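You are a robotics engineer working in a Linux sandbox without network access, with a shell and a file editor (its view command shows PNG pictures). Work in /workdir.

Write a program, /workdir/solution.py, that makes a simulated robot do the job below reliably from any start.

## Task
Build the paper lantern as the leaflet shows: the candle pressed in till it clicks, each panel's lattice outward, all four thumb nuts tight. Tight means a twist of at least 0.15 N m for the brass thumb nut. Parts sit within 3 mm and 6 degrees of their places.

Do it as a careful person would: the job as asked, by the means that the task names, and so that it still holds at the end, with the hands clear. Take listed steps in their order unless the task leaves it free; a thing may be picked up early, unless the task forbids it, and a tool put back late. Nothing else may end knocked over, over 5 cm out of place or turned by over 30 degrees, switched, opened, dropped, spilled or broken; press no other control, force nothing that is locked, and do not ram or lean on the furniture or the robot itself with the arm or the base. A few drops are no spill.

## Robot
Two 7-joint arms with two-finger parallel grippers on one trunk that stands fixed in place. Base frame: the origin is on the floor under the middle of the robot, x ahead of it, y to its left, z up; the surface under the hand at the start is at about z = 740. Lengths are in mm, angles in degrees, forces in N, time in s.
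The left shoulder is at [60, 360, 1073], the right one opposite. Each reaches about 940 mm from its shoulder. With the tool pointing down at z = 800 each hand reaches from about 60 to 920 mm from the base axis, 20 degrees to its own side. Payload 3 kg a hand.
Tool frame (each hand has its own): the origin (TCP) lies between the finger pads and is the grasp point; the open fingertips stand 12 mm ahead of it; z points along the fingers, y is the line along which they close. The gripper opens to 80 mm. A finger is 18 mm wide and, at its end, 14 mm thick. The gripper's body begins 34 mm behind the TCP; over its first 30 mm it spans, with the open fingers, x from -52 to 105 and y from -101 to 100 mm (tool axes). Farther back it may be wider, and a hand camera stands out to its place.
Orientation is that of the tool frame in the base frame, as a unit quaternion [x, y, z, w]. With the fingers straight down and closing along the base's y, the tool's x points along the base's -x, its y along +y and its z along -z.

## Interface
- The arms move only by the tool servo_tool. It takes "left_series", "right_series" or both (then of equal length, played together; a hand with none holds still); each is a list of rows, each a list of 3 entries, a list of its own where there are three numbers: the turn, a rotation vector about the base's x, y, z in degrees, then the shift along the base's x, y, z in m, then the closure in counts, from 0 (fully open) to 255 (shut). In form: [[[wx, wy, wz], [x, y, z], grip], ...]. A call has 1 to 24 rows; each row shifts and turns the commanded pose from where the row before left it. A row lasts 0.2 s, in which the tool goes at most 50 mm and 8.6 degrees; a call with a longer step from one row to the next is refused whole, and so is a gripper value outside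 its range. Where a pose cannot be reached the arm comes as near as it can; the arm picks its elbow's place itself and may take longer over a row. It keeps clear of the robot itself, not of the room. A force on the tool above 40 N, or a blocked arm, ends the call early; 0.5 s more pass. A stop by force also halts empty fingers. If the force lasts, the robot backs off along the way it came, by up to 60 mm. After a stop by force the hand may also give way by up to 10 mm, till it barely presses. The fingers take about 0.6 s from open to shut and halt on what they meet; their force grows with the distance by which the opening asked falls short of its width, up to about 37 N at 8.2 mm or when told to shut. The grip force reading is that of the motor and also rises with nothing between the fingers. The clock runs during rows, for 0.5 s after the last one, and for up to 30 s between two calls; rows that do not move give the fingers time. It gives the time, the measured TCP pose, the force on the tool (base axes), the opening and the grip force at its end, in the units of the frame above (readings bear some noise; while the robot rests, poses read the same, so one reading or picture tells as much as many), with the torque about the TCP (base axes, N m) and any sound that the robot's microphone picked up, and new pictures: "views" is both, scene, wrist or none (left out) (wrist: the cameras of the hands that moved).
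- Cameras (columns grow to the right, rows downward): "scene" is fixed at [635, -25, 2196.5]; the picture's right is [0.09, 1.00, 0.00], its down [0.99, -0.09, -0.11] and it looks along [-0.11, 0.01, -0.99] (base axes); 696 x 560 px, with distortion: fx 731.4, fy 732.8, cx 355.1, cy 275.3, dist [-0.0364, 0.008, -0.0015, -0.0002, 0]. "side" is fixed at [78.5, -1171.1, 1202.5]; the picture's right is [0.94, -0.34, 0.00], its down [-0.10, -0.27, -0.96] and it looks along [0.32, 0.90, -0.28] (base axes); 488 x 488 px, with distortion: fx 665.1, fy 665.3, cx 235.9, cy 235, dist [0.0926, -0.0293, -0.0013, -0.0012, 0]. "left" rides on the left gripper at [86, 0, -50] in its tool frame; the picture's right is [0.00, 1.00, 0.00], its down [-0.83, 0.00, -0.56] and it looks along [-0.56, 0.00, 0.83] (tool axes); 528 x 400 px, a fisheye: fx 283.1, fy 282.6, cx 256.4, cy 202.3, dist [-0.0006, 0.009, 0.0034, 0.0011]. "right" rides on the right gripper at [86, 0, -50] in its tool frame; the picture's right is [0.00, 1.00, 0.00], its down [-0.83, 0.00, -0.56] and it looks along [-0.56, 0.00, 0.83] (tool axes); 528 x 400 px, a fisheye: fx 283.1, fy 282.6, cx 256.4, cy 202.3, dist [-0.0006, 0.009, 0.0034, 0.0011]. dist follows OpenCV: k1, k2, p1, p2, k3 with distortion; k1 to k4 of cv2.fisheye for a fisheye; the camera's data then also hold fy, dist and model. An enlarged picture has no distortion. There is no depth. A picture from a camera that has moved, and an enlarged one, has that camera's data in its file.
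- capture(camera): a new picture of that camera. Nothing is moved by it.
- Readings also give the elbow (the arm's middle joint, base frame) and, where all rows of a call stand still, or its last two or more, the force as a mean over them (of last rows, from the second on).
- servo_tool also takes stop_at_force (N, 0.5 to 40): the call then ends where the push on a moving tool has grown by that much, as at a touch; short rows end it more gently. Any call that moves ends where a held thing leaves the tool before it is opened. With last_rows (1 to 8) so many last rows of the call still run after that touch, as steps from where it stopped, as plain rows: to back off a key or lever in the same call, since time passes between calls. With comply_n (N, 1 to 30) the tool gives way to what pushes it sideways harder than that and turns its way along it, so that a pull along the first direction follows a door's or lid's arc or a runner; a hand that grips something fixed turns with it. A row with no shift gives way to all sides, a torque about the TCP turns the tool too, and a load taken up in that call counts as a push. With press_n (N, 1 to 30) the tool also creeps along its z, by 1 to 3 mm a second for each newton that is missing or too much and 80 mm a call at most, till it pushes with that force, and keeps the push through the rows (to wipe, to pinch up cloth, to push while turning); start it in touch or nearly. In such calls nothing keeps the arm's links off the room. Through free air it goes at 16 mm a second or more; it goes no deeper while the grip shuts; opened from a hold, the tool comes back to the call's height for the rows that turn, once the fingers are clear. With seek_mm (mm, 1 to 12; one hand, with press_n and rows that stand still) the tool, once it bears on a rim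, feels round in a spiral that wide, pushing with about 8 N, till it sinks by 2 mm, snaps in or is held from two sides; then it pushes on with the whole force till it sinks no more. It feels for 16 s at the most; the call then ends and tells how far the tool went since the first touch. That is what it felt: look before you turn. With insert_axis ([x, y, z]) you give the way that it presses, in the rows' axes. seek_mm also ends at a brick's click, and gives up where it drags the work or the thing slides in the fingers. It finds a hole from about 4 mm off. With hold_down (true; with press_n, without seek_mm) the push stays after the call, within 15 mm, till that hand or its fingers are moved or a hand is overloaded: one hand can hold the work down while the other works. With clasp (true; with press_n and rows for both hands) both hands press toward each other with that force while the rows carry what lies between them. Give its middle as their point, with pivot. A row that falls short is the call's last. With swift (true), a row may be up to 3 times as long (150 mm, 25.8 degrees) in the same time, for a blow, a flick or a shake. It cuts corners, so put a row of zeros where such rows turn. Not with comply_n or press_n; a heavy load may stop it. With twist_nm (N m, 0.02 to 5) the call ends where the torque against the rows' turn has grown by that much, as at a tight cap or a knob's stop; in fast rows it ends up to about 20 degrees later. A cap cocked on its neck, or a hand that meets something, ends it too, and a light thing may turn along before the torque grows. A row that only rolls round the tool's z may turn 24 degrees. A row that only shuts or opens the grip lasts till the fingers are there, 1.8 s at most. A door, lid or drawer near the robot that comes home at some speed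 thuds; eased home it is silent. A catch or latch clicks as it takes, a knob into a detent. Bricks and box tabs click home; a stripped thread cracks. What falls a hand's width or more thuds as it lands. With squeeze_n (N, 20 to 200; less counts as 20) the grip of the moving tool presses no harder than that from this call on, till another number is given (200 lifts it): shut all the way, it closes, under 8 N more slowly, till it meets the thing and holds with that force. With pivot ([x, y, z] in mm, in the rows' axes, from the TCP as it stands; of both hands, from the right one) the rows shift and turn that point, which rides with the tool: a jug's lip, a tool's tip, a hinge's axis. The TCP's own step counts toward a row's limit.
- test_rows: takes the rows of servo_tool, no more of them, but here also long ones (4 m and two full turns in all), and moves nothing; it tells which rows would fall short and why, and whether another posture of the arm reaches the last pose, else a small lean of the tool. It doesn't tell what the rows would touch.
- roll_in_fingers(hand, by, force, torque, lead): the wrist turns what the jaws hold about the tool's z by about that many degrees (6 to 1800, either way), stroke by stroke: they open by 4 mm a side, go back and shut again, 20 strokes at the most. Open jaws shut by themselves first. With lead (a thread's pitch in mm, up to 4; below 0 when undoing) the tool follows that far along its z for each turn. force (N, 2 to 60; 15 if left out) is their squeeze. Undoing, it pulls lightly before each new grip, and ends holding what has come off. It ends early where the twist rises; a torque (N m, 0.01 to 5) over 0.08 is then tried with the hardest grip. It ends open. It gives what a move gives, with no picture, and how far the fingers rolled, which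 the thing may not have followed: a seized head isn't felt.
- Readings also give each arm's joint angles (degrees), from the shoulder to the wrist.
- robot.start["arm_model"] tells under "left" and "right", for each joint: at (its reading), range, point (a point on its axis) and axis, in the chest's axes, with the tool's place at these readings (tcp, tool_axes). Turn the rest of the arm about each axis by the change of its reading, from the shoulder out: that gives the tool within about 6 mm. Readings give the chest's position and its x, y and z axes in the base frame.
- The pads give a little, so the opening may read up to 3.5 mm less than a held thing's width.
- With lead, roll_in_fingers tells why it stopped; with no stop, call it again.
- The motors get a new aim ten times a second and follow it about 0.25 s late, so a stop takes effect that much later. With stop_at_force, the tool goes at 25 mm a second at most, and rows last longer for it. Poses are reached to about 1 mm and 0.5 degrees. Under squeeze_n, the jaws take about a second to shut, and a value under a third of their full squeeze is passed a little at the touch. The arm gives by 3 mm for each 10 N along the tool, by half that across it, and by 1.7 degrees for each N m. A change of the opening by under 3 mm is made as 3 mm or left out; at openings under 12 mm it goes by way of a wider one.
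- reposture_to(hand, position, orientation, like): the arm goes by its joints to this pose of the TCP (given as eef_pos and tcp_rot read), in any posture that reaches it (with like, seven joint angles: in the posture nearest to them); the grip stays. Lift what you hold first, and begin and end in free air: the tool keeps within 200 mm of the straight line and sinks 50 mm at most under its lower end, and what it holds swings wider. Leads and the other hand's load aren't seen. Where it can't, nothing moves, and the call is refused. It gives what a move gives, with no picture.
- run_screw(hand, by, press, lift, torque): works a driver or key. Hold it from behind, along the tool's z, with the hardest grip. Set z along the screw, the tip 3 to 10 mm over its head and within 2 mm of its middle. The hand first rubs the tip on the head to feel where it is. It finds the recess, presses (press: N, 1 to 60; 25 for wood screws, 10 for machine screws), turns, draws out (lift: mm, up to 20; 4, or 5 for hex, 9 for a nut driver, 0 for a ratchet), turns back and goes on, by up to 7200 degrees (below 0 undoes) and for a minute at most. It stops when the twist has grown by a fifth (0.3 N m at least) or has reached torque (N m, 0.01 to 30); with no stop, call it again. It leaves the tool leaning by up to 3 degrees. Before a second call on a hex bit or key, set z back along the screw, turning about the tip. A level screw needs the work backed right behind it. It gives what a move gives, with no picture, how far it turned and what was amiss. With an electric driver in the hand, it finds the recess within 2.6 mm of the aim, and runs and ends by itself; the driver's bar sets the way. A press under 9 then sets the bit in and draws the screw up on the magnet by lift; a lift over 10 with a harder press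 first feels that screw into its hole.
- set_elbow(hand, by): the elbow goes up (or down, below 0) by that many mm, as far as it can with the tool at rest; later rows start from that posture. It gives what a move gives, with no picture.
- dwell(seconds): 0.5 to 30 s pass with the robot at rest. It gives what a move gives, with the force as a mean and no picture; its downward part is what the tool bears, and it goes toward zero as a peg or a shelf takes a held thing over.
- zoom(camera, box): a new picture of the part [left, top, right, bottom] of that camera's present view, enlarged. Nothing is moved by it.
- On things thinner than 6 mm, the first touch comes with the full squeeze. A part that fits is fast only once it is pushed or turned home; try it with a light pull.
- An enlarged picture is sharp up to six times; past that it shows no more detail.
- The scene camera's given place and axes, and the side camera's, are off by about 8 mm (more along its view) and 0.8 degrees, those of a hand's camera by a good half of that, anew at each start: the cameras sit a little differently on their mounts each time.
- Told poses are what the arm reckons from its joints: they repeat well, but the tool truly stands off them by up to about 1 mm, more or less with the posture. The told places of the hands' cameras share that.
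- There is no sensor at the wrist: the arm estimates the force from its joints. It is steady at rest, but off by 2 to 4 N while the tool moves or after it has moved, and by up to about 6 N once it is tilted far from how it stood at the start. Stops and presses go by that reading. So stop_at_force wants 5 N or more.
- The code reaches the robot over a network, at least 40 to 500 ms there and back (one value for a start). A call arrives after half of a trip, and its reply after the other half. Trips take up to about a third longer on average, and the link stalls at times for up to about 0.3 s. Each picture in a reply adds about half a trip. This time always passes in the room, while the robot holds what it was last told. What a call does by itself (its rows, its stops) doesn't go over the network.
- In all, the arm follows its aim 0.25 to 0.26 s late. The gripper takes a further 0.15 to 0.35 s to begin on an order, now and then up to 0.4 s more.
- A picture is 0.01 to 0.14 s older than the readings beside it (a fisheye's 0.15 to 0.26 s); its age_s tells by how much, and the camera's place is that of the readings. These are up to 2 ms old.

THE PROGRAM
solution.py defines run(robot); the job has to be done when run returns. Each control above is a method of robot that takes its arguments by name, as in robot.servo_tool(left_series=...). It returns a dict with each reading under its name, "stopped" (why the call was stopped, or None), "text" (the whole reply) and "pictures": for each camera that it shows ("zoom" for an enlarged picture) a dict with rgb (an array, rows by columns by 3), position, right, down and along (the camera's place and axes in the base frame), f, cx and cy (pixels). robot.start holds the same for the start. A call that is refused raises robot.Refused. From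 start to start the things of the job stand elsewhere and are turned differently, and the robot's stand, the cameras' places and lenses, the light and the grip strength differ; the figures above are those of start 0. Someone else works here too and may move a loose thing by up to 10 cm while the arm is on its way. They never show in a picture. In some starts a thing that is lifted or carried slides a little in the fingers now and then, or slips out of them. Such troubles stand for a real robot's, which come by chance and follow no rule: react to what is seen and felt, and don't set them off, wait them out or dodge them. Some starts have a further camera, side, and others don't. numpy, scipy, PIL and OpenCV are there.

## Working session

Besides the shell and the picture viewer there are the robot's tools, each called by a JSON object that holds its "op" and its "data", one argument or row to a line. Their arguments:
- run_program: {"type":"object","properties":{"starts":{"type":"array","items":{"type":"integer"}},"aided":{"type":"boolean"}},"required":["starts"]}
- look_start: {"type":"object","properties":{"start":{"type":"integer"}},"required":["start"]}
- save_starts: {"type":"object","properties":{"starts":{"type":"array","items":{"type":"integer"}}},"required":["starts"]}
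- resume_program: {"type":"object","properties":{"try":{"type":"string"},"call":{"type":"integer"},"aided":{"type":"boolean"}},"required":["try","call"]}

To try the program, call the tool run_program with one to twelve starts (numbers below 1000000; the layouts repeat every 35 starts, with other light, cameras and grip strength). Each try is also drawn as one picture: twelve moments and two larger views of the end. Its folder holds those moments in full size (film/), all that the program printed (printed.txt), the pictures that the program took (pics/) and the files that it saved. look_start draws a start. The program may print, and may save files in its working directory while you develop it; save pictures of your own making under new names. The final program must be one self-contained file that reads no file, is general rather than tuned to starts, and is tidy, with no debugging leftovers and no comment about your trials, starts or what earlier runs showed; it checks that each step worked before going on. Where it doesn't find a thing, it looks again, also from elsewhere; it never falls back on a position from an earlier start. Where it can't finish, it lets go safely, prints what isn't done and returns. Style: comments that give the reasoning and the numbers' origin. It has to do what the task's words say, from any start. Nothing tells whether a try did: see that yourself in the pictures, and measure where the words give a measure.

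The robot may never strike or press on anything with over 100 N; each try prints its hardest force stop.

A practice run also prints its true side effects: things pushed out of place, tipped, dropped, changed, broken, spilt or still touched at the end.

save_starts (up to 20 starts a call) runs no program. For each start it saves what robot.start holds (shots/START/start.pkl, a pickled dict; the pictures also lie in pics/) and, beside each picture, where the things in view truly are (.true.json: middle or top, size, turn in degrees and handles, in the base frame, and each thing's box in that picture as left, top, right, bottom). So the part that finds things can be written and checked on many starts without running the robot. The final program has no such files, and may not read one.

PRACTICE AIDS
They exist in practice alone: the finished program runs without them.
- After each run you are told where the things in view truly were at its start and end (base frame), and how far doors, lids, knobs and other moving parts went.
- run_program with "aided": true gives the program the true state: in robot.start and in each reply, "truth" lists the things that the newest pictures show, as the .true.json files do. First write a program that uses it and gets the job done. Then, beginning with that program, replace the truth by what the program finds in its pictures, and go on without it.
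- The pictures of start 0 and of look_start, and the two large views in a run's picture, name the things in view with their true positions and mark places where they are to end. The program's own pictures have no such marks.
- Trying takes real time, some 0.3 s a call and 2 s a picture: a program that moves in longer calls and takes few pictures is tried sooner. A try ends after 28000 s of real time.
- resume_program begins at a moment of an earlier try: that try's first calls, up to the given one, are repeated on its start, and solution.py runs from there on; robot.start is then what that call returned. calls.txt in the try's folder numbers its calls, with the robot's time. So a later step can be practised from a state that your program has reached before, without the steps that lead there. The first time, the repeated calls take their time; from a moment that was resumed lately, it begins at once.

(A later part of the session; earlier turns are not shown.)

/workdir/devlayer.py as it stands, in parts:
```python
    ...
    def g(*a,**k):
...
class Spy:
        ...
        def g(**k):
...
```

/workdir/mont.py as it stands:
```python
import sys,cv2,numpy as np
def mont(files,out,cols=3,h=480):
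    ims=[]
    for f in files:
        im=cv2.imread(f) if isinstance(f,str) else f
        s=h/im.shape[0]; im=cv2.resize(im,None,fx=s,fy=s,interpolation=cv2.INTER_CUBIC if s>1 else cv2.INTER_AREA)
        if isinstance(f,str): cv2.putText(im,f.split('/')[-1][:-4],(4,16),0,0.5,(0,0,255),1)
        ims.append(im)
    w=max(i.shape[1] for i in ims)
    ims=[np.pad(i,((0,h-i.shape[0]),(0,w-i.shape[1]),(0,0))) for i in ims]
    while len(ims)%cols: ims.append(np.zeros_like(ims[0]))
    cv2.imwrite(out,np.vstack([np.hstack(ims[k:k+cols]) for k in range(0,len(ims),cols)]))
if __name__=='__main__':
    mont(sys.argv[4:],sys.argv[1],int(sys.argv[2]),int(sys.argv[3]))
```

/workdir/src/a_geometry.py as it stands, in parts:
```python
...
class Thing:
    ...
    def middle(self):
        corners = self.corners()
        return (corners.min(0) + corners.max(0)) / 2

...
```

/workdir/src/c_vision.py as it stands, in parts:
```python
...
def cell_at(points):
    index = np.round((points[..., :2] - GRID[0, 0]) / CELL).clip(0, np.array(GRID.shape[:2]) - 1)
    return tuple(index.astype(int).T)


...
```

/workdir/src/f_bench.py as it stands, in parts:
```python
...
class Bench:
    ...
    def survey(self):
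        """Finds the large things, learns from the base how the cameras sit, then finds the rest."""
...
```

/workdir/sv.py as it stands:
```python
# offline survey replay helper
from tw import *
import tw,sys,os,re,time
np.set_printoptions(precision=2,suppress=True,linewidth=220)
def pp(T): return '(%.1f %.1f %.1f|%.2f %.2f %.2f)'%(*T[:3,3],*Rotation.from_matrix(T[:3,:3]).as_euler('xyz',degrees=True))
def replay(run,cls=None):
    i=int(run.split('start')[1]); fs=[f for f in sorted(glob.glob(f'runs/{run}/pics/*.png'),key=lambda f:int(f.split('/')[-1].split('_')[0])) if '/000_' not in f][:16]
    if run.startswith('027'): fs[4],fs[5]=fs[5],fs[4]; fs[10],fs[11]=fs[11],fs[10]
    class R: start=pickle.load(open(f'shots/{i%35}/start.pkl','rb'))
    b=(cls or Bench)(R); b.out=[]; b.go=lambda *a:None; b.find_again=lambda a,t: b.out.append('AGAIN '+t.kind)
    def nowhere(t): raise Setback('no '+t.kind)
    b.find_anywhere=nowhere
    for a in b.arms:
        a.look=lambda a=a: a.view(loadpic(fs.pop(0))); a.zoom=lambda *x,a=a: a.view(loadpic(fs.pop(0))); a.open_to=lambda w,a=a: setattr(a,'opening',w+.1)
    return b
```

{"op": "run_program", "data": {
  "starts": [3,9,10,11,12,13,14,15,17,18]
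}}

```text
start 3: the program ran to its end; ended at 1906 s after 754 calls; force stops 0; side effects: none; picture: runs/029_start3/film.png
truly, at the start (base frame, mm): lantern base middle [717.0, -70.0, 760.0], turned -6.0 degrees; lantern post middle [677.0, -214.0, 835.0], turned -19.0 degrees; paper panel middle [643.0, 137.0, 812.0], turned -90.0 degrees; lantern post middle [658.0, -270.0, 835.0], turned -109.0 degrees; paper panel middle [687.0, 137.0, 812.0], turned -90.0 degrees; lantern post middle [714.0, -290.0, 835.0], turned 71.0 degrees; paper panel middle [723.0, 138.0, 812.0], turned -90.0 degrees; lantern post middle [734.0, -234.0, 835.0], turned 161.0 degrees; paper panel middle [767.0, 138.0, 812.0], turned -90.0 degrees; lantern top frame middle [567.0, 322.0, 747.0], turned 172.0 degrees; candle middle [738.0, -418.0, 758.0], turned 5.0 degrees; brass thumb nut middle [921.0, -241.0, 748.0], turned 136.0 degrees; brass thumb nut middle [462.0, -82.0, 748.0], turned -16.0 degrees; brass thumb nut middle [804.0, -245.0, 748.0], turned -56.0 degrees; brass thumb nut middle [581.0, -190.0, 748.0], turned 74.0 degrees; panel stand middle [705.0, 137.0, 753.0], turned -90.0 degrees
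truly, at the end (base frame, mm): lantern base middle [446.0, 50.0, 760.0], turned -39.0 degrees; lantern post middle [361.0, 41.0, 837.0], turned -43.0 degrees; paper panel middle [399.0, 88.0, 834.0], turned -129.0 degrees; lantern post middle [437.0, 134.0, 837.0], turned -129.0 degrees; paper panel middle [484.0, 97.0, 834.0], turned 141.0 degrees; lantern post middle [454.0, -35.0, 837.0], turned 48.0 degrees; paper panel middle [492.0, 12.0, 834.0], turned 51.0 degrees; lantern post middle [530.0, 58.0, 837.0], turned 136.0 degrees; paper panel middle [408.0, 3.0, 834.0], turned -39.0 degrees; lantern top frame middle [445.0, 50.0, 907.0], turned 141.0 degrees; candle middle [446.0, 50.0, 800.0], turned 52.0 degrees; brass thumb nut middle [921.0, -241.0, 748.0], turned 136.0 degrees; brass thumb nut middle [454.0, -35.0, 922.0], turned -168.0 degrees; brass thumb nut middle [530.0, 58.0, 922.0], turned -108.0 degrees; brass thumb nut middle [361.0, 41.0, 922.0], turned 7.0 degrees
Setback: the fingers closed to 39.9 mm, not on the frame
Setback: the nut is not to be seen
Setback: the nut is not to be seen
Setback: the nut is not to be seen
Setback: the nut is not to be seen
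Setback: the nut is not to be seen
Setback: the right arm fell short of its goal
Setback: the right arm fell short of its goal
Setback: the right arm fell short of its goal
Giving up: a step failed again and again
Not fitted: 1 of 4 nut
real 2214s cpu 138s sim 1906s calls 754

start 9: the program ran to its end; ended at 844 s after 409 calls; force stops 0; side effects: none; picture: runs/029_start9/film.png
truly, at the start (base frame, mm): lantern base middle [636.0, 112.0, 760.0], turned -85.0 degrees; lantern post middle [673.0, -68.0, 835.0], turned -22.0 degrees; paper panel middle [553.0, 282.0, 812.0], turned -78.0 degrees; lantern post middle [651.0, -123.0, 835.0], turned -112.0 degrees; paper panel middle [597.0, 291.0, 812.0], turned -78.0 degrees; lantern post middle [706.0, -146.0, 835.0], turned 68.0 degrees; paper panel middle [632.0, 298.0, 812.0], turned -78.0 degrees; lantern post middle [729.0, -90.0, 835.0], turned 158.0 degrees; paper panel middle [675.0, 307.0, 812.0], turned -78.0 degrees; lantern top frame middle [522.0, 535.0, 747.0], turned 13.0 degrees; candle middle [530.0, -149.0, 758.0], turned 158.0 degrees; brass thumb nut middle [802.0, -212.0, 748.0], turned 109.0 degrees; brass thumb nut middle [571.0, -270.0, 748.0], turned 101.0 degrees; brass thumb nut middle [882.0, -149.0, 748.0], turned 68.0 degrees; brass thumb nut middle [774.0, 98.0, 748.0], turned 152.0 degrees; panel stand middle [614.0, 295.0, 753.0], turned -78.0 degrees
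truly, at the end (base frame, mm): lantern base middle [476.0, 45.0, 760.0], turned -127.0 degrees; lantern post middle [391.0, 34.0, 837.0], turned -37.0 degrees; paper panel middle [439.0, -3.0, 834.0], turned -38.0 degrees; lantern post middle [464.0, 129.0, 837.0], turned -130.0 degrees; paper panel middle [523.0, 8.0, 834.0], turned 52.0 degrees; lantern post middle [487.0, -39.0, 837.0], turned 53.0 degrees; paper panel middle [512.0, 93.0, 834.0], turned 143.0 degrees; lantern post middle [560.0, 56.0, 837.0], turned 143.0 degrees; paper panel middle [428.0, 82.0, 834.0], turned -127.0 degrees; lantern top frame middle [476.0, 45.0, 907.0], turned -38.0 degrees; candle middle [476.0, 45.0, 800.0], turned 96.0 degrees; brass thumb nut middle [464.0, 129.0, 922.0], turned 76.0 degrees; brass thumb nut middle [662.0, -191.0, 748.0], turned 149.0 degrees; brass thumb nut middle [882.0, -149.0, 748.0], turned 68.0 degrees; brass thumb nut middle [774.0, 98.0, 748.0], turned 152.0 degrees
Setback: the candle has slipped from the fingers
Setback: the nut has slipped from the fingers
Setback: the nut is not in its place
Giving up: a nut is not confirmed
Not fitted: 4 of 4 nut
real 1024s cpu 63s sim 844s calls 409

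start 10: the program ran to its end; ended at 1647 s after 646 calls; force stops 0; side effects: none; picture: runs/029_start10/film.png
truly, at the start (base frame, mm): lantern base middle [728.0, 43.0, 760.0], turned 178.0 degrees; lantern post middle [660.0, -104.0, 835.0], turned 10.0 degrees; paper panel middle [548.0, 252.0, 812.0], turned -107.0 degrees; lantern post middle [670.0, -163.0, 835.0], turned -80.0 degrees; paper panel middle [591.0, 238.0, 812.0], turned -107.0 degrees; lantern post middle [729.0, -153.0, 835.0], turned 100.0 degrees; paper panel middle [625.0, 228.0, 812.0], turned -107.0 degrees; lantern post middle [719.0, -94.0, 835.0], turned -170.0 degrees; paper panel middle [667.0, 214.0, 812.0], turned -107.0 degrees; lantern top frame middle [589.0, 454.0, 747.0], turned -22.0 degrees; candle middle [568.0, 74.0, 758.0], turned 0.0 degrees; brass thumb nut middle [680.0, -392.0, 748.0], turned 91.0 degrees; brass thumb nut middle [764.0, -264.0, 748.0], turned -169.0 degrees; brass thumb nut middle [617.0, -295.0, 748.0], turned -143.0 degrees; brass thumb nut middle [501.0, -203.0, 748.0], turned -19.0 degrees; post stand middle [694.0, -128.0, 754.0], turned -80.0 degrees
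truly, at the end (base frame, mm): lantern base middle [452.0, -27.0, 760.0], turned 135.0 degrees; lantern post middle [452.0, -112.0, 837.0], turned 41.0 degrees; paper panel middle [409.0, 15.0, 834.0], turned -134.0 degrees; lantern post middle [367.0, -27.0, 837.0], turned -47.0 degrees; paper panel middle [494.0, 15.0, 834.0], turned 135.0 degrees; lantern post middle [537.0, -27.0, 837.0], turned 131.0 degrees; paper panel middle [495.0, -70.0, 834.0], turned 46.0 degrees; lantern post middle [452.0, 58.0, 837.0], turned -138.0 degrees; paper panel middle [409.0, -70.0, 834.0], turned -44.0 degrees; lantern top frame middle [452.0, -28.0, 907.0], turned -45.0 degrees; candle middle [452.0, -27.0, 800.0], turned 48.0 degrees; brass thumb nut middle [367.0, -27.0, 922.0], turned 137.0 degrees; brass thumb nut middle [537.0, -27.0, 922.0], turned -115.0 degrees; brass thumb nut middle [452.0, 58.0, 922.0], turned -88.0 degrees; brass thumb nut middle [452.0, -112.0, 922.0], turned -84.0 degrees
Setback: the fingers met something on their way to the frame
The lantern is built.
real 2412s cpu 88s sim 1647s calls 646

start 11: the program ran to its end; ended at 1221 s after 604 calls; force stops 0; side effects: none; picture: runs/029_start11/film.png
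truly, at the start (base frame, mm): lantern base middle [438.0, -72.0, 760.0], turned 158.0 degrees; lantern post middle [734.0, -108.0, 835.0], turned -19.0 degrees; paper panel middle [625.0, 177.0, 812.0], turned -125.0 degrees; lantern post middle [714.0, -165.0, 835.0], turned -109.0 degrees; paper panel middle [662.0, 152.0, 812.0], turned -125.0 degrees; lantern post middle [771.0, -184.0, 835.0], turned 71.0 degrees; paper panel middle [691.0, 132.0, 812.0], turned -125.0 degrees; lantern post middle [791.0, -127.0, 835.0], turned 161.0 degrees; paper panel middle [727.0, 106.0, 812.0], turned -125.0 degrees; lantern top frame middle [452.0, 293.0, 747.0], turned -6.0 degrees; candle middle [520.0, -373.0, 758.0], turned 168.0 degrees; brass thumb nut middle [602.0, -294.0, 748.0], turned 172.0 degrees; brass thumb nut middle [612.0, -169.0, 748.0], turned 141.0 degrees; brass thumb nut middle [589.0, -370.0, 748.0], turned 152.0 degrees; brass thumb nut middle [822.0, -296.0, 748.0], turned 120.0 degrees; post stand middle [753.0, -146.0, 754.0], turned -109.0 degrees
truly, at the end (base frame, mm): lantern base middle [441.0, -69.0, 760.0], turned 131.0 degrees; lantern post middle [356.0, -64.0, 837.0], turned -49.0 degrees; paper panel middle [401.0, -24.0, 834.0], turned -139.0 degrees; lantern post middle [446.0, 16.0, 837.0], turned -139.0 degrees; paper panel middle [480.0, -114.0, 834.0], turned 41.0 degrees; lantern post middle [435.0, -154.0, 837.0], turned 41.0 degrees; paper panel middle [396.0, -108.0, 834.0], turned -49.0 degrees; lantern post middle [526.0, -75.0, 837.0], turned 131.0 degrees; paper panel middle [486.0, -30.0, 834.0], turned 131.0 degrees; lantern top frame middle [441.0, -69.0, 907.0], turned -48.0 degrees; candle middle [441.0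, -69.0, 800.0], turned -144.0 degrees; brass thumb nut middle [602.0, -294.0, 748.0], turned 172.0 degrees; brass thumb nut middle [612.0, -169.0, 748.0], turned 141.0 degrees; brass thumb nut middle [303.0, 17.0, 748.0], turned 10.0 degrees; brass thumb nut middle [822.0, -296.0, 748.0], turned 120.0 degrees
Setback: the panel doesn't stay where it is seen
Setback: the panel doesn't stay where it is seen
Setback: the panel doesn't stay where it is seen
Setback: the panel doesn't stay where it is seen
Setback: the panel doesn't stay where it is seen
Setback: the nut has left its stud
Giving up: a nut is not confirmed
Not fitted: 4 of 4 nut
real 1235s cpu 190s sim 1221s calls 604

start 12: the program ran to its end; ended at 586 s after 193 calls; force stops 0; side effects: none; picture: runs/029_start12/film.png
truly, at the start (base frame, mm): lantern base middle [672.0, -76.0, 760.0], turned -93.0 degrees; lantern post middle [724.0, -249.0, 835.0], turned -3.0 degrees; paper panel middle [554.0, 132.0, 812.0], turned -109.0 degrees; lantern post middle [722.0, -309.0, 835.0], turned -93.0 degrees; paper panel middle [596.0, 117.0, 812.0], turned -109.0 degrees; lantern post middle [782.0, -311.0, 835.0], turned 87.0 degrees; paper panel middle [629.0, 106.0, 812.0], turned -109.0 degrees; lantern post middle [784.0, -252.0, 835.0], turned 177.0 degrees; paper panel middle [671.0, 91.0, 812.0], turned -109.0 degrees; lantern top frame middle [550.0, 327.0, 747.0], turned 36.0 degrees; candle middle [714.0, -381.0, 758.0], turned 174.0 degrees; brass thumb nut middle [638.0, -382.0, 748.0], turned -136.0 degrees; brass thumb nut middle [682.0, -444.0, 748.0], turned 80.0 degrees; brass thumb nut middle [594.0, -221.0, 748.0], turned -92.0 degrees; brass thumb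 nut middle [544.0, -268.0, 748.0], turned 6.0 degrees; panel stand middle [612.0, 111.0, 753.0], turned -109.0 degrees
truly, at the end (base frame, mm): lantern base middle [672.0, -76.0, 760.0], turned -93.0 degrees; lantern post middle [724.0, -249.0, 835.0], turned -3.0 degrees; paper panel middle [554.0, 132.0, 812.0], turned -109.0 degrees; lantern post middle [722.0, -309.0, 835.0], turned -93.0 degrees; paper panel middle [596.0, 117.0, 812.0], turned -109.0 degrees; lantern post middle [782.0, -311.0, 835.0], turned 87.0 degrees; paper panel middle [629.0, 106.0, 812.0], turned -109.0 degrees; lantern post middle [784.0, -252.0, 835.0], turned 177.0 degrees; paper panel middle [671.0, 91.0, 812.0], turned -109.0 degrees; lantern top frame middle [550.0, 327.0, 747.0], turned 36.0 degrees; candle middle [714.0, -381.0, 758.0], turned 174.0 degrees; brass thumb nut middle [638.0, -382.0, 748.0], turned -136.0 degrees; brass thumb nut middle [682.0, -444.0, 748.0], turned 80.0 degrees; brass thumb nut middle [594.0, -221.0, 748.0], turned -92.0 degrees; brass thumb nut middle [544.0, -268.0, 748.0], turned 6.0 degrees
Setback: the panel stand is not to be seen
Setback: the panel stand is not to be seen
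Setback: the panel stand is not to be seen
Giving up: a step failed again and again
Not fitted: 1 of 1 candle, 4 of 4 post, 4 of 4 panel, 1 of 1 frame, 4 of 4 nut
real 672s cpu 190s sim 585s calls 193

start 13: the program ran to its end; ended at 1636 s after 564 calls; force stops 0; side effects: none; picture: runs/029_start13/film.png
truly, at the start (base frame, mm): lantern base middle [570.0, -122.0, 760.0], turned -5.0 degrees; lantern post middle [687.0, -270.0, 835.0], turned 3.0 degrees; paper panel middle [561.0, 64.0, 812.0], turned -81.0 degrees; lantern post middle [690.0, -330.0, 835.0], turned -87.0 degrees; paper panel middle [605.0, 71.0, 812.0], turned -81.0 degrees; lantern post middle [750.0, -327.0, 835.0], turned 93.0 degrees; paper panel middle [640.0, 77.0, 812.0], turned -81.0 degrees; lantern post middle [747.0, -267.0, 835.0], turned -177.0 degrees; paper panel middle [684.0, 84.0, 812.0], turned -81.0 degrees; lantern top frame middle [615.0, 252.0, 747.0], turned 90.0 degrees; candle middle [769.0, -407.0, 758.0], turned 99.0 degrees; brass thumb nut middle [697.0, -199.0, 748.0], turned 13.0 degrees; brass thumb nut middle [839.0, -220.0, 748.0], turned 75.0 degrees; brass thumb nut middle [596.0, -264.0, 748.0], turned 123.0 degrees; brass thumb nut middle [612.0, -553.0, 748.0], turned -5.0 degrees; panel stand middle [623.0, 74.0, 753.0], turned -81.0 degrees
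truly, at the end (base frame, mm): lantern base middle [446.0, -150.0, 760.0], turned 36.0 degrees; lantern post middle [432.0, -234.0, 837.0], turned 35.0 degrees; paper panel middle [397.0, -185.0, 834.0], turned -54.0 degrees; lantern post middle [362.0, -136.0, 837.0], turned -54.0 degrees; paper panel middle [494.0, -115.0, 834.0], turned 126.0 degrees; lantern post middle [529.0, -164.0, 837.0], turned 122.0 degrees; paper panel middle [481.0, -199.0, 834.0], turned 36.0 degrees; lantern post middle [459.0, -66.0, 837.0], turned -147.0 degrees; paper panel middle [411.0, -101.0, 834.0], turned -144.0 degrees; lantern top frame middle [446.0, -150.0, 907.0], turned 35.0 degrees; candle middle [446.0, -150.0, 800.0], turned 144.0 degrees; brass thumb nut middle [362.0, -136.0, 923.0], turned 34.0 degrees; brass thumb nut middle [530.0, -164.0, 922.0], turned 86.0 degrees; brass thumb nut middle [459.0, -66.0, 923.0], turned 144.0 degrees; brass thumb nut middle [432.0, -234.0, 922.0], turned 17.0 degrees
Setback: the left arm was stopped on its way: stopped in row 5 (left hand): the held thing left the tool; the commanded pose is now the measured one
Setback: the fingers met something on their way to the nut
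The lantern is built.
real 2367s cpu 74s sim 1636s calls 564

start 14: the program ran to its end; ended at 477 s after 166 calls; force stops 0; side effects: none; picture: runs/029_start14/film.png
truly, at the start (base frame, mm): lantern base middle [741.0, 58.0, 760.0], turned 0.0 degrees; lantern post middle [720.0, -110.0, 835.0], turned 0.0 degrees; paper panel middle [712.0, 220.0, 812.0], turned -86.0 degrees; lantern post middle [720.0, -170.0, 835.0], turned -90.0 degrees; paper panel middle [756.0, 223.0, 812.0], turned -86.0 degrees; lantern post middle [780.0, -170.0, 835.0], turned 90.0 degrees; paper panel middle [792.0, 225.0, 812.0], turned -86.0 degrees; lantern post middle [780.0, -110.0, 835.0], turned 180.0 degrees; paper panel middle [836.0, 229.0, 812.0], turned -86.0 degrees; lantern top frame middle [785.0, 412.0, 747.0], turned 115.0 degrees; candle middle [651.0, -112.0, 758.0], turned 109.0 degrees; brass thumb nut middle [634.0, -391.0, 748.0], turned 33.0 degrees; brass thumb nut middle [821.0, -254.0, 748.0], turned -126.0 degrees; brass thumb nut middle [623.0, -42.0, 748.0], turned -173.0 degrees; brass thumb nut middle [863.0, -98.0, 748.0], turned 20.0 degrees; panel stand middle [774.0, 224.0, 753.0], turned -86.0 degrees
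truly, at the end (base frame, mm): lantern base middle [741.0, 58.0, 760.0], turned 0.0 degrees; lantern post middle [720.0, -110.0, 835.0], turned 0.0 degrees; paper panel middle [712.0, 220.0, 812.0], turned -86.0 degrees; lantern post middle [720.0, -170.0, 835.0], turned -90.0 degrees; paper panel middle [756.0, 223.0, 812.0], turned -86.0 degrees; lantern post middle [780.0, -170.0, 835.0], turned 90.0 degrees; paper panel middle [792.0, 225.0, 812.0], turned -86.0 degrees; lantern post middle [780.0, -110.0, 835.0], turned 180.0 degrees; paper panel middle [836.0, 229.0, 812.0], turned -86.0 degrees; lantern top frame middle [785.0, 412.0, 747.0], turned 115.0 degrees; candle middle [651.0, -112.0, 758.0], turned 109.0 degrees; brass thumb nut middle [634.0, -391.0, 748.0], turned 33.0 degrees; brass thumb nut middle [821.0, -254.0, 748.0], turned -126.0 degrees; brass thumb nut middle [623.0, -42.0, 748.0], turned -173.0 degrees; brass thumb nut middle [863.0, -98.0, 748.0], turned 20.0 degrees
Setback: the panel stand is not to be seen
Setback: the panel stand is not to be seen
Setback: the right arm fell short of its goal
Giving up: a step failed again and again
Not fitted: 1 of 1 candle, 4 of 4 post, 4 of 4 panel, 1 of 1 frame, 4 of 4 nut
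real 543s cpu 143s sim 477s calls 166

start 15: the program ran to its end; ended at 1333 s after 544 calls; force stops 0; side effects: none; picture: runs/029_start15/film.png
truly, at the start (base frame, mm): lantern base middle [630.0, -56.0, 760.0], turned -94.0 degrees; lantern post middle [673.0, -208.0, 835.0], turned 23.0 degrees; paper panel middle [528.0, 132.0, 812.0], turned -79.0 degrees; lantern post middle [697.0, -263.0, 835.0], turned -67.0 degrees; paper panel middle [572.0, 140.0, 812.0], turned -79.0 degrees; lantern post middle [752.0, -239.0, 835.0], turned 113.0 degrees; paper panel middle [607.0, 147.0, 812.0], turned -79.0 degrees; lantern post middle [728.0, -184.0, 835.0], turned -157.0 degrees; paper panel middle [650.0, 155.0, 812.0], turned -79.0 degrees; lantern top frame middle [531.0, 372.0, 747.0], turned 45.0 degrees; candle middle [507.0, -396.0, 758.0], turned -2.0 degrees; brass thumb nut middle [756.0, -362.0, 748.0], turned 130.0 degrees; brass thumb nut middle [863.0, -410.0, 748.0], turned 8.0 degrees; brass thumb nut middle [588.0, -187.0, 748.0], turned 122.0 degrees; brass thumb nut middle [539.0, -313.0, 748.0], turned -91.0 degrees; panel stand middle [589.0, 143.0, 753.0], turned -79.0 degrees
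truly, at the end (base frame, mm): lantern base middle [475.0, -116.0, 760.0], turned -140.0 degrees; lantern post middle [468.0, -200.0, 837.0], turned 41.0 degrees; paper panel middle [436.0, -70.0, 834.0], turned -139.0 degrees; lantern post middle [390.0, -109.0, 837.0], turned -54.0 degrees; paper panel middle [521.0, -77.0, 834.0], turned 131.0 degrees; lantern post middle [560.0, -122.0, 837.0], turned 131.0 degrees; paper panel middle [514.0, -161.0, 834.0], turned 40.0 degrees; lantern post middle [482.0, -31.0, 837.0], turned -143.0 degrees; paper panel middle [429.0, -155.0, 834.0], turned -50.0 degrees; lantern top frame middle [475.0, -115.0, 907.0], turned 40.0 degrees; candle middle [475.0, -116.0, 800.0], turned 28.0 degrees; brass thumb nut middle [482.0, -31.0, 922.0], turned 107.0 degrees; brass thumb nut middle [390.0, -109.0, 922.0], turned 41.0 degrees; brass thumb nut middle [588.0, -187.0, 748.0], turned 122.0 degrees; brass thumb nut middle [539.0, -313.0, 748.0], turned -91.0 degrees
Setback: the panel doesn't stay where it is seen
Setback: the fingers met something on their way to the frame
Setback: the nut is not in its place
Giving up: a nut is not confirmed
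Not fitted: 3 of 4 nut
real 1674s cpu 110s sim 1332s calls 544

start 17: the program ran to its end; ended at 542 s after 264 calls; force stops 0; side effects: none; picture: runs/029_start17/film.png
truly, at the start (base frame, mm): lantern base middle [684.0, 74.0, 760.0], turned -92.0 degrees; lantern post middle [601.0, -69.0, 835.0], turned 10.0 degrees; paper panel middle [642.0, 247.0, 812.0], turned -79.0 degrees; lantern post middle [611.0, -128.0, 835.0], turned -80.0 degrees; paper panel middle [686.0, 255.0, 812.0], turned -79.0 degrees; lantern post middle [670.0, -118.0, 835.0], turned 100.0 degrees; paper panel middle [721.0, 262.0, 812.0], turned -79.0 degrees; lantern post middle [660.0, -59.0, 835.0], turned -170.0 degrees; paper panel middle [764.0, 270.0, 812.0], turned -79.0 degrees; lantern top frame middle [681.0, 504.0, 747.0], turned 40.0 degrees; candle middle [738.0, -315.0, 758.0], turned 5.0 degrees; brass thumb nut middle [492.0, 77.0, 748.0], turned -169.0 degrees; brass thumb nut middle [768.0, -227.0, 748.0], turned -59.0 degrees; brass thumb nut middle [552.0, 85.0, 748.0], turned 107.0 degrees; brass thumb nut middle [532.0, -109.0, 748.0], turned -163.0 degrees; post stand middle [635.0, -94.0, 754.0], turned -80.0 degrees
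truly, at the end (base frame, mm): lantern base middle [435.0, 149.0, 760.0], turned -119.0 degrees; lantern post middle [601.0, -69.0, 835.0], turned 10.0 degrees; paper panel middle [642.0, 247.0, 812.0], turned -79.0 degrees; lantern post middle [611.0, -128.0, 835.0], turned -80.0 degrees; paper panel middle [686.0, 255.0, 812.0], turned -79.0 degrees; lantern post middle [670.0, -118.0, 835.0], turned 100.0 degrees; paper panel middle [721.0, 262.0, 812.0], turned -79.0 degrees; lantern post middle [660.0, -59.0, 835.0], turned -170.0 degrees; paper panel middle [764.0, 270.0, 812.0], turned -79.0 degrees; lantern top frame middle [681.0, 504.0, 747.0], turned 40.0 degrees; candle middle [739.0, -312.0, 758.0], turned 95.0 degrees; brass thumb nut middle [325.0, -65.0, 748.0], turned -167.0 degrees; brass thumb nut middle [768.0, -227.0, 748.0], turned -59.0 degrees; brass thumb nut middle [430.0, -89.0, 748.0], turned 85.0 degrees; brass thumb nut middle [532.0, -109.0, 748.0], turned -163.0 degrees
Setback: the candle is not seen in the fingers
Setback: the candle is not seen in the fingers
Setback: the candle is not seen in the fingers
Setback: the candle is not seen in the fingers
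Setback: the candle is not seen in the fingers
Setback: the candle is not seen in the fingers
Setback: the candle doesn't go into its place
Setback: the candle is not seen in the fingers
Setback: the candle is not seen in the fingers
Setback: the candle is not seen in the fingers
Setback: the candle is not seen in the fingers
Setback: the candle is not seen in the fingers
Setback: the candle is not seen in the fingers
Setback: the candle doesn't go into its place
Setback: the views don't tell which way round the candle is
Setback: the views don't tell which way round the candle is
Setback: the views don't tell which way round the candle is
Setback: the views don't tell which way round the candle is
Giving up: a step failed again and again
Not fitted: 1 of 1 candle, 4 of 4 post, 4 of 4 panel, 1 of 1 frame, 4 of 4 nut
real 663s cpu 117s sim 542s calls 264

start 18: the program ran to its end; ended at 440 s after 146 calls; force stops 0; side effects: none; picture: runs/029_start18/film.png
truly, at the start (base frame, mm): lantern base middle [712.0, 142.0, 760.0], turned -86.0 degrees; lantern post middle [728.0, -30.0, 835.0], turned 4.0 degrees; paper panel middle [628.0, 391.0, 812.0], turned -112.0 degrees; lantern post middle [732.0, -90.0, 835.0], turned -86.0 degrees; paper panel middle [669.0, 374.0, 812.0], turned -112.0 degrees; lantern post middle [792.0, -86.0, 835.0], turned 94.0 degrees; paper panel middle [702.0, 361.0, 812.0], turned -112.0 degrees; lantern post middle [788.0, -26.0, 835.0], turned -176.0 degrees; paper panel middle [743.0, 344.0, 812.0], turned -112.0 degrees; lantern top frame middle [632.0, 618.0, 747.0], turned 117.0 degrees; candle middle [903.0, -153.0, 758.0], turned 52.0 degrees; brass thumb nut middle [532.0, 70.0, 748.0],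 turned -42.0 degrees; brass thumb nut middle [533.0, -35.0, 748.0], turned -102.0 degrees; brass thumb nut middle [653.0, -60.0, 748.0], turned -175.0 degrees; brass thumb nut middle [834.0, -150.0, 748.0], turned -119.0 degrees; panel stand middle [685.0, 368.0, 753.0], turned -112.0 degrees
truly, at the end (base frame, mm): lantern base middle [712.0, 142.0, 760.0], turned -86.0 degrees; lantern post middle [728.0, -30.0, 835.0], turned 4.0 degrees; paper panel middle [628.0, 391.0, 812.0], turned -112.0 degrees; lantern post middle [732.0, -90.0, 835.0], turned -86.0 degrees; paper panel middle [669.0, 374.0, 812.0], turned -112.0 degrees; lantern post middle [792.0, -86.0, 835.0], turned 94.0 degrees; paper panel middle [702.0, 361.0, 812.0], turned -112.0 degrees; lantern post middle [788.0, -26.0, 835.0], turned -176.0 degrees; paper panel middle [743.0, 344.0, 812.0], turned -112.0 degrees; lantern top frame middle [632.0, 618.0, 747.0], turned 117.0 degrees; candle middle [903.0, -153.0, 758.0], turned 52.0 degrees; brass thumb nut middle [532.0, 70.0, 748.0], turned -42.0 degrees; brass thumb nut middle [533.0, -35.0, 748.0], turned -102.0 degrees; brass thumb nut middle [653.0, -60.0, 748.0], turned -175.0 degrees; brass thumb nut middle [834.0, -150.0, 748.0], turned -119.0 degrees
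Setback: the candle is not to be seen
Setback: the candle is not to be seen
Setback: the right arm fell short of its goal
Giving up: a step failed again and again
Not fitted: 1 of 1 candle, 4 of 4 post, 4 of 4 panel, 1 of 1 frame, 4 of 4 nut
real 574s cpu 151s sim 440s calls 146
```

```bash
cd /workdir; for s in 12 14 18; do echo == $s; cut -c1-200 runs/029_start$s/log.txt | grep -E "search|stand|!!" | head -12; done; python3 mont.py m.png 3 330 runs/029_start12/pics/0{04_right,06_right,13_left}.png runs/029_start14/pics/0{04_right,06_right,13_left}.png runs/029_start18/pics/0{04_right,06_right,13_left}.png || ls runs/029_start1[248]/pics | grep -E "^0[01].*(left|right).png"
```

```text
== 12
  10     20   search post stand(743.0 -276.5 740.0|-3.3 0.0 0.0) 0.54
  10     20   search panel stand(741.7 -304.1 740.0|-68.3 0.0 0.0) 0.44
  10     20   search base(667.0 -76.2 740.0|-5.0 0.0 0.0) 0.58
  38     88   fit 4 post stand:0.90 post:0.80 post:0.72 post:0.82 post:0.78 | post stand(8.9 -6.5 0.1|0.3 0.0 0.0) post(9.8 -6.2 0.1|0.6 -0.3 -0.2) post(8.9 -6.3 0.1|0.1 0.0 -0.3) post(9.5 -6.2 0.1|-0
  38     88   fit 4 panel stand:0.21 panel:0.08 panel:0.14 panel:0.24 panel:0.15 | panel stand(1.6 -2.7 -0.1|4.3 0.0 0.0) panel(6.3 -2.4 -0.1|4.1 0.0 -2.4) panel(4.0 -2.6 -0.1|3.4 0.0 0.3) panel(-2.9 
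  38     88   > find_again  right panel stand(741.7 -304.1 740.0|-68.3 0.0 0.0)
  41     97     search panel stand(745.2 -323.5 740.0|-16.7 0.0 0.0) 0.41
  41     97     fit 1 panel stand:0.10 panel:0.21 panel:0.13 panel:0.14 panel:0.32 | panel stand(2.6 -1.3 -0.1|4.5 0.0 0.0) panel(9.0 -0.9 -0.1|4.4 0.0 0.3) panel(4.2 -1.2 -0.1|4.5 0.0 -2.3) panel(-3.
  41     97     search panel stand(745.2 -323.5 740.0|-16.7 0.0 0.0) 0.00
  43    102     search panel stand(769.6 -277.1 740.0|-103.3 0.0 0.0) 0.46
  43    102     fit 2 panel stand:0.10 panel:0.18 panel:0.03 panel:0.18 panel:0.01 | panel stand(-4.3 1.1 -0.0|-1.9 0.0 0.0) panel(-5.2 1.1 -0.0|-2.3 -0.0 0.0) panel(-4.9 1.1 -0.0|-2.0 0.0 0.9) panel(
  43    102     search panel stand(741.5 -318.3 740.0|-20.0 0.0 0.0) 0.42
== 14
  10     20   search post stand(749.5 -141.8 740.0|1.7 0.0 0.0) 0.55
  10     20   search panel stand(1033.0 523.4 740.0|-166.7 0.0 0.0) 0.44
  10     20   search base(738.4 53.8 740.0|0.0 0.0 0.0) 0.57
  38     86   fit 4 post stand:0.98 post:0.79 post:0.74 post:0.78 post:0.85 | post stand(-0.2 -0.8 0.5|-1.7 0.0 0.0) post(-0.9 0.7 0.5|-1.3 -0.2 -0.3) post(-1.3 -1.3 0.5|-1.6 0.0 -0.3) post(0.9 -1.2 0
  38     86   fit 4 panel stand:0.41 panel:0.13 panel:0.07 panel:0.06 panel:0.08 | panel stand(-8.6 4.1 -0.0|2.5 0.0 0.0) panel(-4.2 4.1 -0.0|2.1 0.0 -1.3) panel(-7.2 4.0 -0.0|2.1 0.0 3.4) panel(-8.7 
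  40     96   > find_again  left panel stand(1033.0 523.4 740.0|-166.7 0.0 0.0)
  42     99     search panel stand(952.4 553.1 740.0|-156.7 0.0 0.0) 0.30
  42     99     fit 1 panel stand:0.01 panel:0.09 panel:0.03 panel:0.29 | panel stand(1.4 0.0 -0.0|-1.9 0.0 0.0) panel(-0.6 0.0 -0.0|-1.9 0.0 0.0) panel(0.7 0.0 -0.0|-1.9 0.0 0.7) panel(2.1 0.0 -0.0|-
  42     99     search panel stand(949.4 511.2 740.0|-175.0 0.0 0.0) 0.28
  44    104     search panel stand(956.7 573.6 740.0|-161.7 0.0 0.0) 0.31
  44    104     fit 2 panel stand:0.07 panel:0.01 panel:0.04 panel:0.03 panel:0.18 | panel stand(-2.0 -2.6 -0.0|2.2 0.0 0.0) panel(0.4 -2.6 -0.0|2.4 0.0 1.7) panel(-1.3 -2.6 -0.0|2.0 0.0 0.3) panel(-2
  44    104     search panel stand(959.7 531.7 740.0|-178.3 0.0 0.0) 0.30
== 18
  10     19   search post stand(758.2 -55.5 740.0|3.3 0.0 0.0) 0.57
  10     19   search panel stand(681.8 364.1 740.0|-110.0 0.0 0.0) 0.46
  10     19   search base(711.5 142.6 740.0|3.3 0.0 0.0) 0.69
  38     87   fit 4 post stand:0.85 post:0.79 post:0.75 post:0.80 post:0.81 | post stand(-0.1 -4.7 1.3|-0.5 0.0 0.0) post(-0.1 -4.0 1.3|-0.0 -0.4 -0.1) post(-0.4 -5.3 1.3|-4.1 -0.3 -0.5) post(0.2 -4.7
  38     87   fit 4 panel stand:0.87 panel:0.41 panel:0.49 panel:0.42 panel:0.51 | panel stand(-3.8 3.8 0.1|-2.5 0.0 0.0) panel(-7.5 3.6 0.1|-2.5 0.0 2.3) panel(-4.8 4.2 0.1|-3.1 0.0 0.1) panel(-3.9 4
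  38     87   search frame(631.5 618.8 740.0|28.3 0.0 0.0) 0.74
  38     87   search candle(920.2 22.4 758.0|-75.0 90.0 0.0) 0.59
  38     87   search candle(908.5 71.1 758.0|-73.3 90.0 0.0) 0.56
  38     87   search candle(930.9 388.4 758.0|-146.7 90.0 0.0) 0.53
  48    127     search candle(815.9 487.8 758.0|60.0 90.0 0.0) 0.45
  48    127     search candle(815.9 487.8 758.0|60.0 90.0 0.0) 0.00
  58    157     search candle(910.1 62.4 758.0|-75.0 90.0 0.0) 0.58
```

View /workdir/m.png

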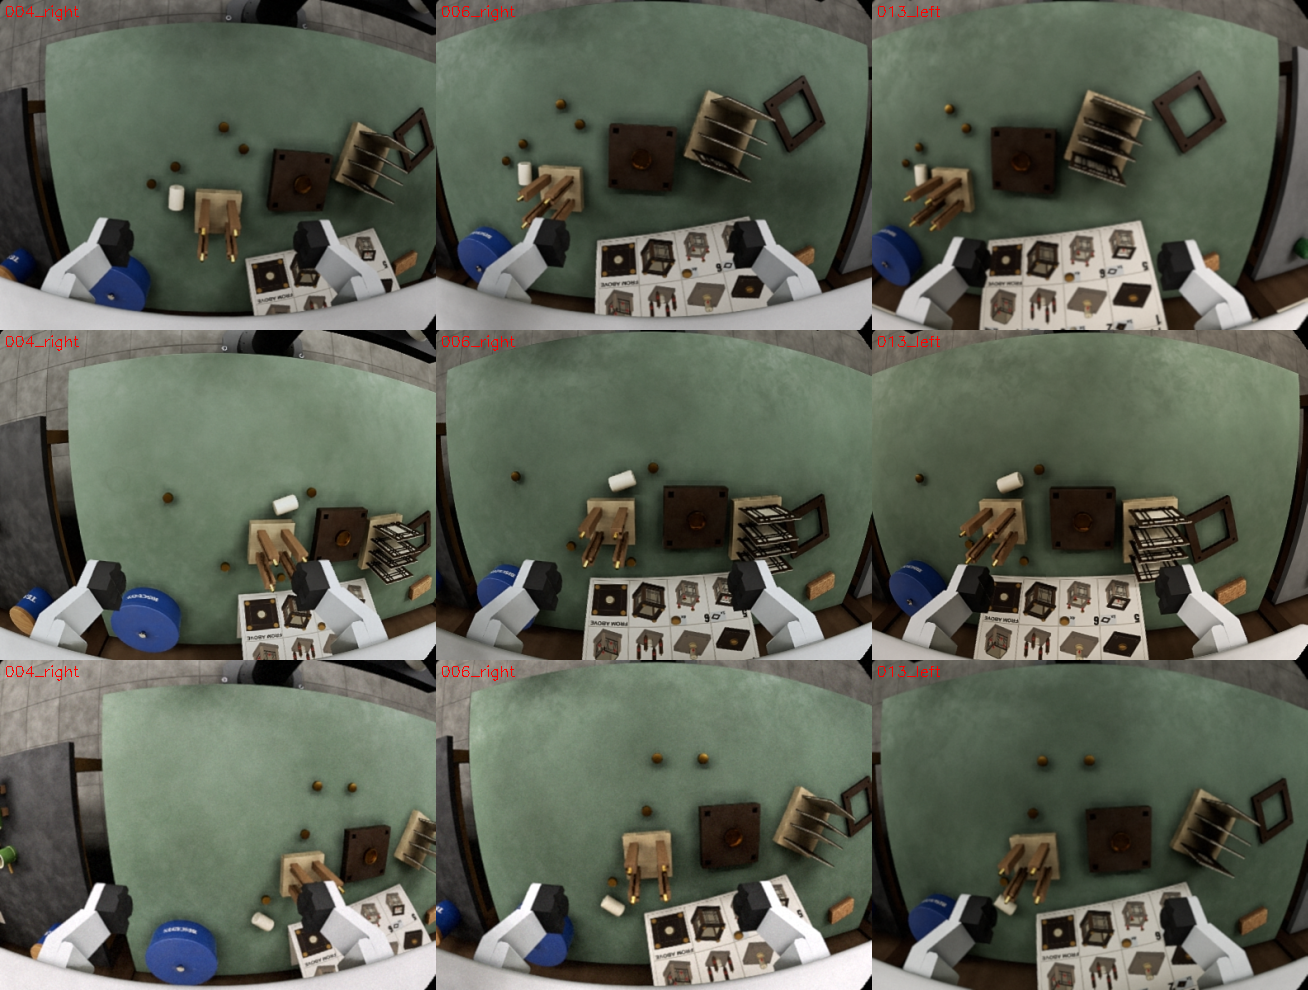

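```bash
cd /workdir && cat > t1.py <<'E'
from sv import *
ims=[]
for run,kind in (('029_start18','candle'),('029_start3','nut')):
    b=replay(run)
    _so=tw.settle_on
    def so(v,m,g,r,s):
        x=_so(v,m,g,r,s)
        if g[0].kind==kind: print('cand',g[0].middle(),round(x,2),b.field[cell_at(g[0].middle())])
        return x
    tw.settle_on=so
    try: b.survey()
    except Setback as e: print(e)
    tw.settle_on=_so
    ims.append(np.hstack([b.bare*255.,b.field*255.,b.table*255.]).astype(np.uint8))
cv2.imwrite('m.png',np.vstack(ims))
E
python3 t1.py | head -40
```

```text
cand [918.53  35.55 758.  ] 0.7 True
cand [917.88  34.83 758.  ] 0.7 True
cand [871.16 230.24 758.  ] 0.69 False
cand [892.73 141.85 758.  ] 0.67 True
cand [852.59 314.08 758.  ] 0.69 False
cand [916.41  44.79 758.  ] 0.67 True
cand [893.02 135.21 758.  ] 0.65 True
cand [874.58 215.21 758.  ] 0.66 False
cand [871.16 230.11 758.  ] 0.69 False
cand [893.39 141.19 758.  ] 0.67 True
cand [853.24 313.43 758.  ] 0.69 False
cand [892.36 134.56 758.  ] 0.65 True
cand [874.58 215.21 758.  ] 0.66 False
cand [927.33  -1.72 758.  ] 0.69 True
cand [893.19 141.19 758.  ] 0.67 True
cand [911.02 375.51 758.  ] 0.69 True
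cand [870.11 235.75 758.  ] 0.69 False
cand [893.39 141.19 758.  ] 0.67 True
cand [853.9 315.  758. ] 0.69 False
cand [892.36 134.56 758.  ] 0.65 True
cand [874.58 215.21 758.  ] 0.66 False
cand [924.96   7.6  758.  ] 0.69 True
cand [893.19 141.19 758.  ] 0.67 True
cand [ 902.12 -157.22  758.  ] 0.5 True
no candle
cand [462.   -82.85 748.5 ] 0.69 True
cand [ 580.65 -190.53  748.5 ] 0.72 True
cand [ 804.  -245.9  748.5] 0.68 True
cand [ 804.88 -246.18  748.5 ] 0.68 True
cand [ 580.85 -190.8   748.5 ] 0.72 True
cand [462.38 -83.83 748.5 ] 0.69 True
cand [969.   379.55 748.5 ] 0.37 True
cand [ 581.   -186.55  748.5 ] 0.66 True
cand [462.   -82.85 748.5 ] 0.69 True
cand [ 804.  -245.9  748.5] 0.68 True
cand [ 804.88 -246.18  748.5 ] 0.68 True
cand [462.38 -83.83 748.5 ] 0.69 True
cand [969.   379.55 748.5 ] 0.37 True
cand [463.45 -81.55 748.5 ] 0.67 True
cand [462.2  -81.55 748.5 ] 0.68 True
```

View /workdir/m.png

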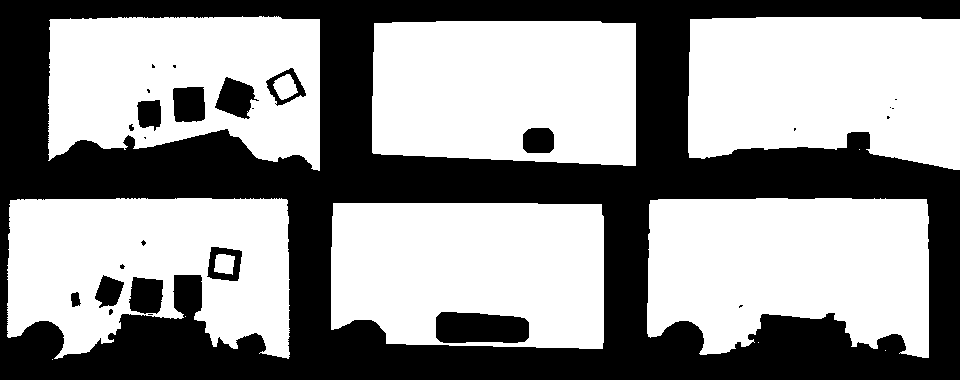

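```bash
cd /workdir && L(){ awk -v a=$2 -v b=$3 '$1>=a && $1<=b' runs/029_start$1/log.txt | cut -c1-${4:-210}; }; for s in 3 10 15; do echo == $s; n=$(grep -m1 "> fit_frame" runs/029_start$s/log.txt | awk '{print $1}'); L $s $n $((n+22)) | grep -v "^.\{12\} *fit 1 post" | head -24; done
```

```text
== 3
 337    632   fit 1 panel:1.00 base:0.91 post:0.92 post:0.96 panel:0.67 panel:1.00 candle:0.71 | base(-0.2 -0.5 1.0|0.3 0.0 0.0) panel(-0.1 0.2 1.0|0.8 0.0 0.1) 
 337    632   confirm  left panel(491.8 11.4 770.0|51.6 0.0 0.1) seat(491.8 11.4 770.0|51.1 0.0 0.0) => None
 337    632 > fit_frame 
 338    632   plan     => left frame(566.1 320.1 740.0|-7.5 0.0 0.0) grip(0.0 62.0 15.5|180.0 0.0 180.0)c0.0 seat(445.1 49.1 900.0|-38.9 0.0 0.0)
 341    639   fit 1 frame:1.00 | frame(0.8 1.4 0.7|-0.1 0.0 0.0) 
 341    639   > grasp  left frame(567.1 321.3 740.0|-7.6 0.0 0.0) grip(0.0 62.0 15.5|180.0 0.0 180.0)c0.0
 342    642     steer 1 miss [0.28 0.25 0.7 ] lag [ 0.71 -0.3  -0.02] q7 -10.0 -10 stretch 437
 344    646     shut 0.0 26.1
 345    647     !! grasp the fingers closed to 39.9 mm, not on the frame
 346    651 > fit_frame 
 347    651   plan     => left frame(567.1 321.3 740.0|-7.6 0.0 0.0) grip(0.0 62.0 15.5|180.0 0.0 180.0)c0.0 seat(445.1 49.1 900.0|-38.9 0.0 0.0)
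 350    655   fit 1 frame:0.01 | frame(1.9 1.4 -0.0|1.3 0.0 0.0) f350_3
 350    655   > find_again  left frame(567.1 321.3 740.0|-7.6 0.0 0.0)
 352    658     search frame(477.5 294.6 740.0|-1.0 0.0 0.0) 0.71
 352    658     fit 1 frame:0.95 | frame(-0.4 0.1 0.0|0.4 0.0 0.0) 
 353    658   plan     => left frame(477.1 294.8 740.0|-0.6 0.0 0.0) grip(0.0 62.0 15.5|180.0 0.0 180.0)c0.0 seat(445.1 49.1 900.0|-38.9 0.0 0.0)
 356    664   fit 1 frame:1.00 | frame(0.6 1.1 0.5|0.1 0.0 0.0) 
 356    664   > grasp  left frame(477.8 295.8 740.0|-0.4 0.0 0.0) grip(0.0 62.0 15.5|180.0 0.0 180.0)c0.0
 357    667     steer 1 miss [0.41 0.42 1.  ] lag [0.16 0.51 1.31] q7 0.5 0 stretch 342
 359    670     shut 25.5 38.0
== 10
 430    645   fit 1 panel:1.00 base:0.35 post:0.92 post:0.85 panel:1.00 panel:0.42 candle:0.80 | base(0.4 0.7 -0.3|0.2 0.0 0.0) panel(0.9 -0.4 -0.3|-0.6 0.0 -0.3) 
 430    645   confirm  left panel(497.0 -67.6 770.0|44.4 0.0 -0.3) seat(497.0 -67.6 770.0|45.2 0.0 0.0) => None
 430    645 > fit_frame 
 431    645   plan     => left frame(588.8 454.1 740.0|-22.3 0.0 0.0) grip(0.0 62.0 15.5|180.0 0.0 180.0)c0.0 seat(454.5 -25.3 900.0|-44.8 0.0 0.0)
 434    652   fit 1 frame:0.94 | frame(-0.4 0.5 -0.9|-0.9 0.0 0.0) 
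 434    652   > grasp  left frame(588.6 454.7 740.0|-23.1 0.0 0.0) grip(0.0 62.0 15.5|180.0 0.0 180.0)c0.0
 439    659     steer 5 miss [ 0.58 -0.14 -0.5 ] lag [ 0.83  0.21 -0.26] q7 -31.9 -39 stretch 494
 440    661     touch stopped in row 5 (  F [0.7, -1.3, 4.4] T [0.17, 0.23, -0.05] o 39.4
 440    661     !! grasp the fingers met something on their way to the frame
 441    664 > fit_frame 
 442    664   plan     => left frame(588.6 454.7 740.0|-23.1 0.0 0.0) grip(0.0 62.0 15.5|180.0 0.0 180.0)c0.0 seat(454.5 -25.3 900.0|-44.8 0.0 0.0)
 445    667   fit 1 frame:0.00 | frame(1.6 0.0 0.0|0.1 0.0 0.0) f445_1
 445    667   > find_again  left frame(588.6 454.7 740.0|-23.1 0.0 0.0)
 447    670     search frame(576.7 535.0 740.0|-24.8 0.0 0.0) 0.72
 447    670     fit 1 frame:0.97 | frame(-1.5 -0.4 -0.3|0.7 0.0 0.0) 
 448    670   plan     => left frame(575.2 535.3 740.0|-24.1 0.0 0.0) grip(0.0 62.0 15.5|180.0 0.0 180.0)c0.0 seat(454.5 -25.3 900.0|-44.8 0.0 0.0)
 451    675   fit 1 frame:0.95 | frame(-3.5 -0.4 -0.8|0.1 0.0 0.0) 
 452    675   plan     => left frame(571.9 536.3 740.0|-24.0 0.0 0.0) grip(0.0 62.0 15.5|180.0 0.0 180.0)c0.0 seat(454.5 -25.3 900.0|-44.8 0.0 0.0)
== 15
 396    708   fit 1 panel:0.99 base:0.65 post:0.93 post:0.93 panel:0.56 panel:1.00 candle:0.48 | base(-0.2 0.2 -0.8|-0.1 0.0 0.0) panel(0.0 0.2 -0.8|-0.6 0.0 0.3) 
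 396    708   confirm  left panel(514.2 -161.5 770.0|40.6 0.0 0.3) seat(514.2 -161.5 770.0|41.1 0.0 0.0) => None
 396    708 > fit_frame 
 397    708   plan     => left frame(530.8 368.8 740.0|-45.2 0.0 0.0) grip(0.0 62.0 15.5|180.0 0.0 180.0)c0.0 seat(474.7 -116.3 900.0|-48.9 0.0 0.0)
 400    716   fit 1 frame:0.93 | frame(-2.1 1.9 0.0|0.0 0.0 0.0) 
 401    716   plan     => left frame(530.6 371.6 740.0|-45.1 0.0 0.0) grip(0.0 62.0 15.5|180.0 0.0 180.0)c0.0 seat(474.7 -116.3 900.0|-48.9 0.0 0.0)
 402    718   > grasp  left frame(530.6 371.6 740.0|-45.1 0.0 0.0) grip(0.0 62.0 15.5|180.0 0.0 180.0)c0.0
 404    722     steer 2 miss [-0.11 -0.14  0.1 ] lag [ 1.14 -0.09  0.44] q7 -3.3 -51 stretch 440
 405    724     touch stopped in row 5 (  F [-2.2, 1.4, 5.5] T [-0.07, 0.03, -0.01] o 39.5
 405    724     !! grasp the fingers met something on their way to the frame
 406    728 > fit_frame 
 407    728   plan     => left frame(530.6 371.6 740.0|-45.1 0.0 0.0) grip(0.0 62.0 15.5|180.0 0.0 180.0)c0.0 seat(474.7 -116.3 900.0|-48.9 0.0 0.0)
 410    731   fit 1 frame:0.00 | frame(-0.0 0.0 0.0|-0.0 0.0 0.0) f410_16
 410    731   > find_again  left frame(530.6 371.6 740.0|-45.1 0.0 0.0)
 412    735     search frame(468.4 393.5 740.0|-45.1 0.0 0.0) 0.68
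 412    735     fit 1 frame:0.94 | frame(0.2 -1.1 -0.1|-0.4 0.0 0.0) 
 413    735   plan     => left frame(467.8 392.6 740.0|-45.6 0.0 0.0) grip(0.0 62.0 15.5|180.0 0.0 180.0)c0.0 seat(474.7 -116.3 900.0|-48.9 0.0 0.0)
 416    741   fit 1 frame:0.91 | frame(-0.9 2.0 -0.4|0.2 0.0 0.0) 
 417    741   plan     => left frame(468.6 394.6 740.0|-45.4 0.0 0.0) grip(0.0 62.0 15.5|180.0 0.0 180.0)c0.0 seat(474.7 -116.3 900.0|-48.9 0.0 0.0)
 418    743   > grasp  left frame(468.6 394.6 740.0|-45.4 0.0 0.0) grip(0.0 62.0 15.5|180.0 0.0 180.0)c0.0
```

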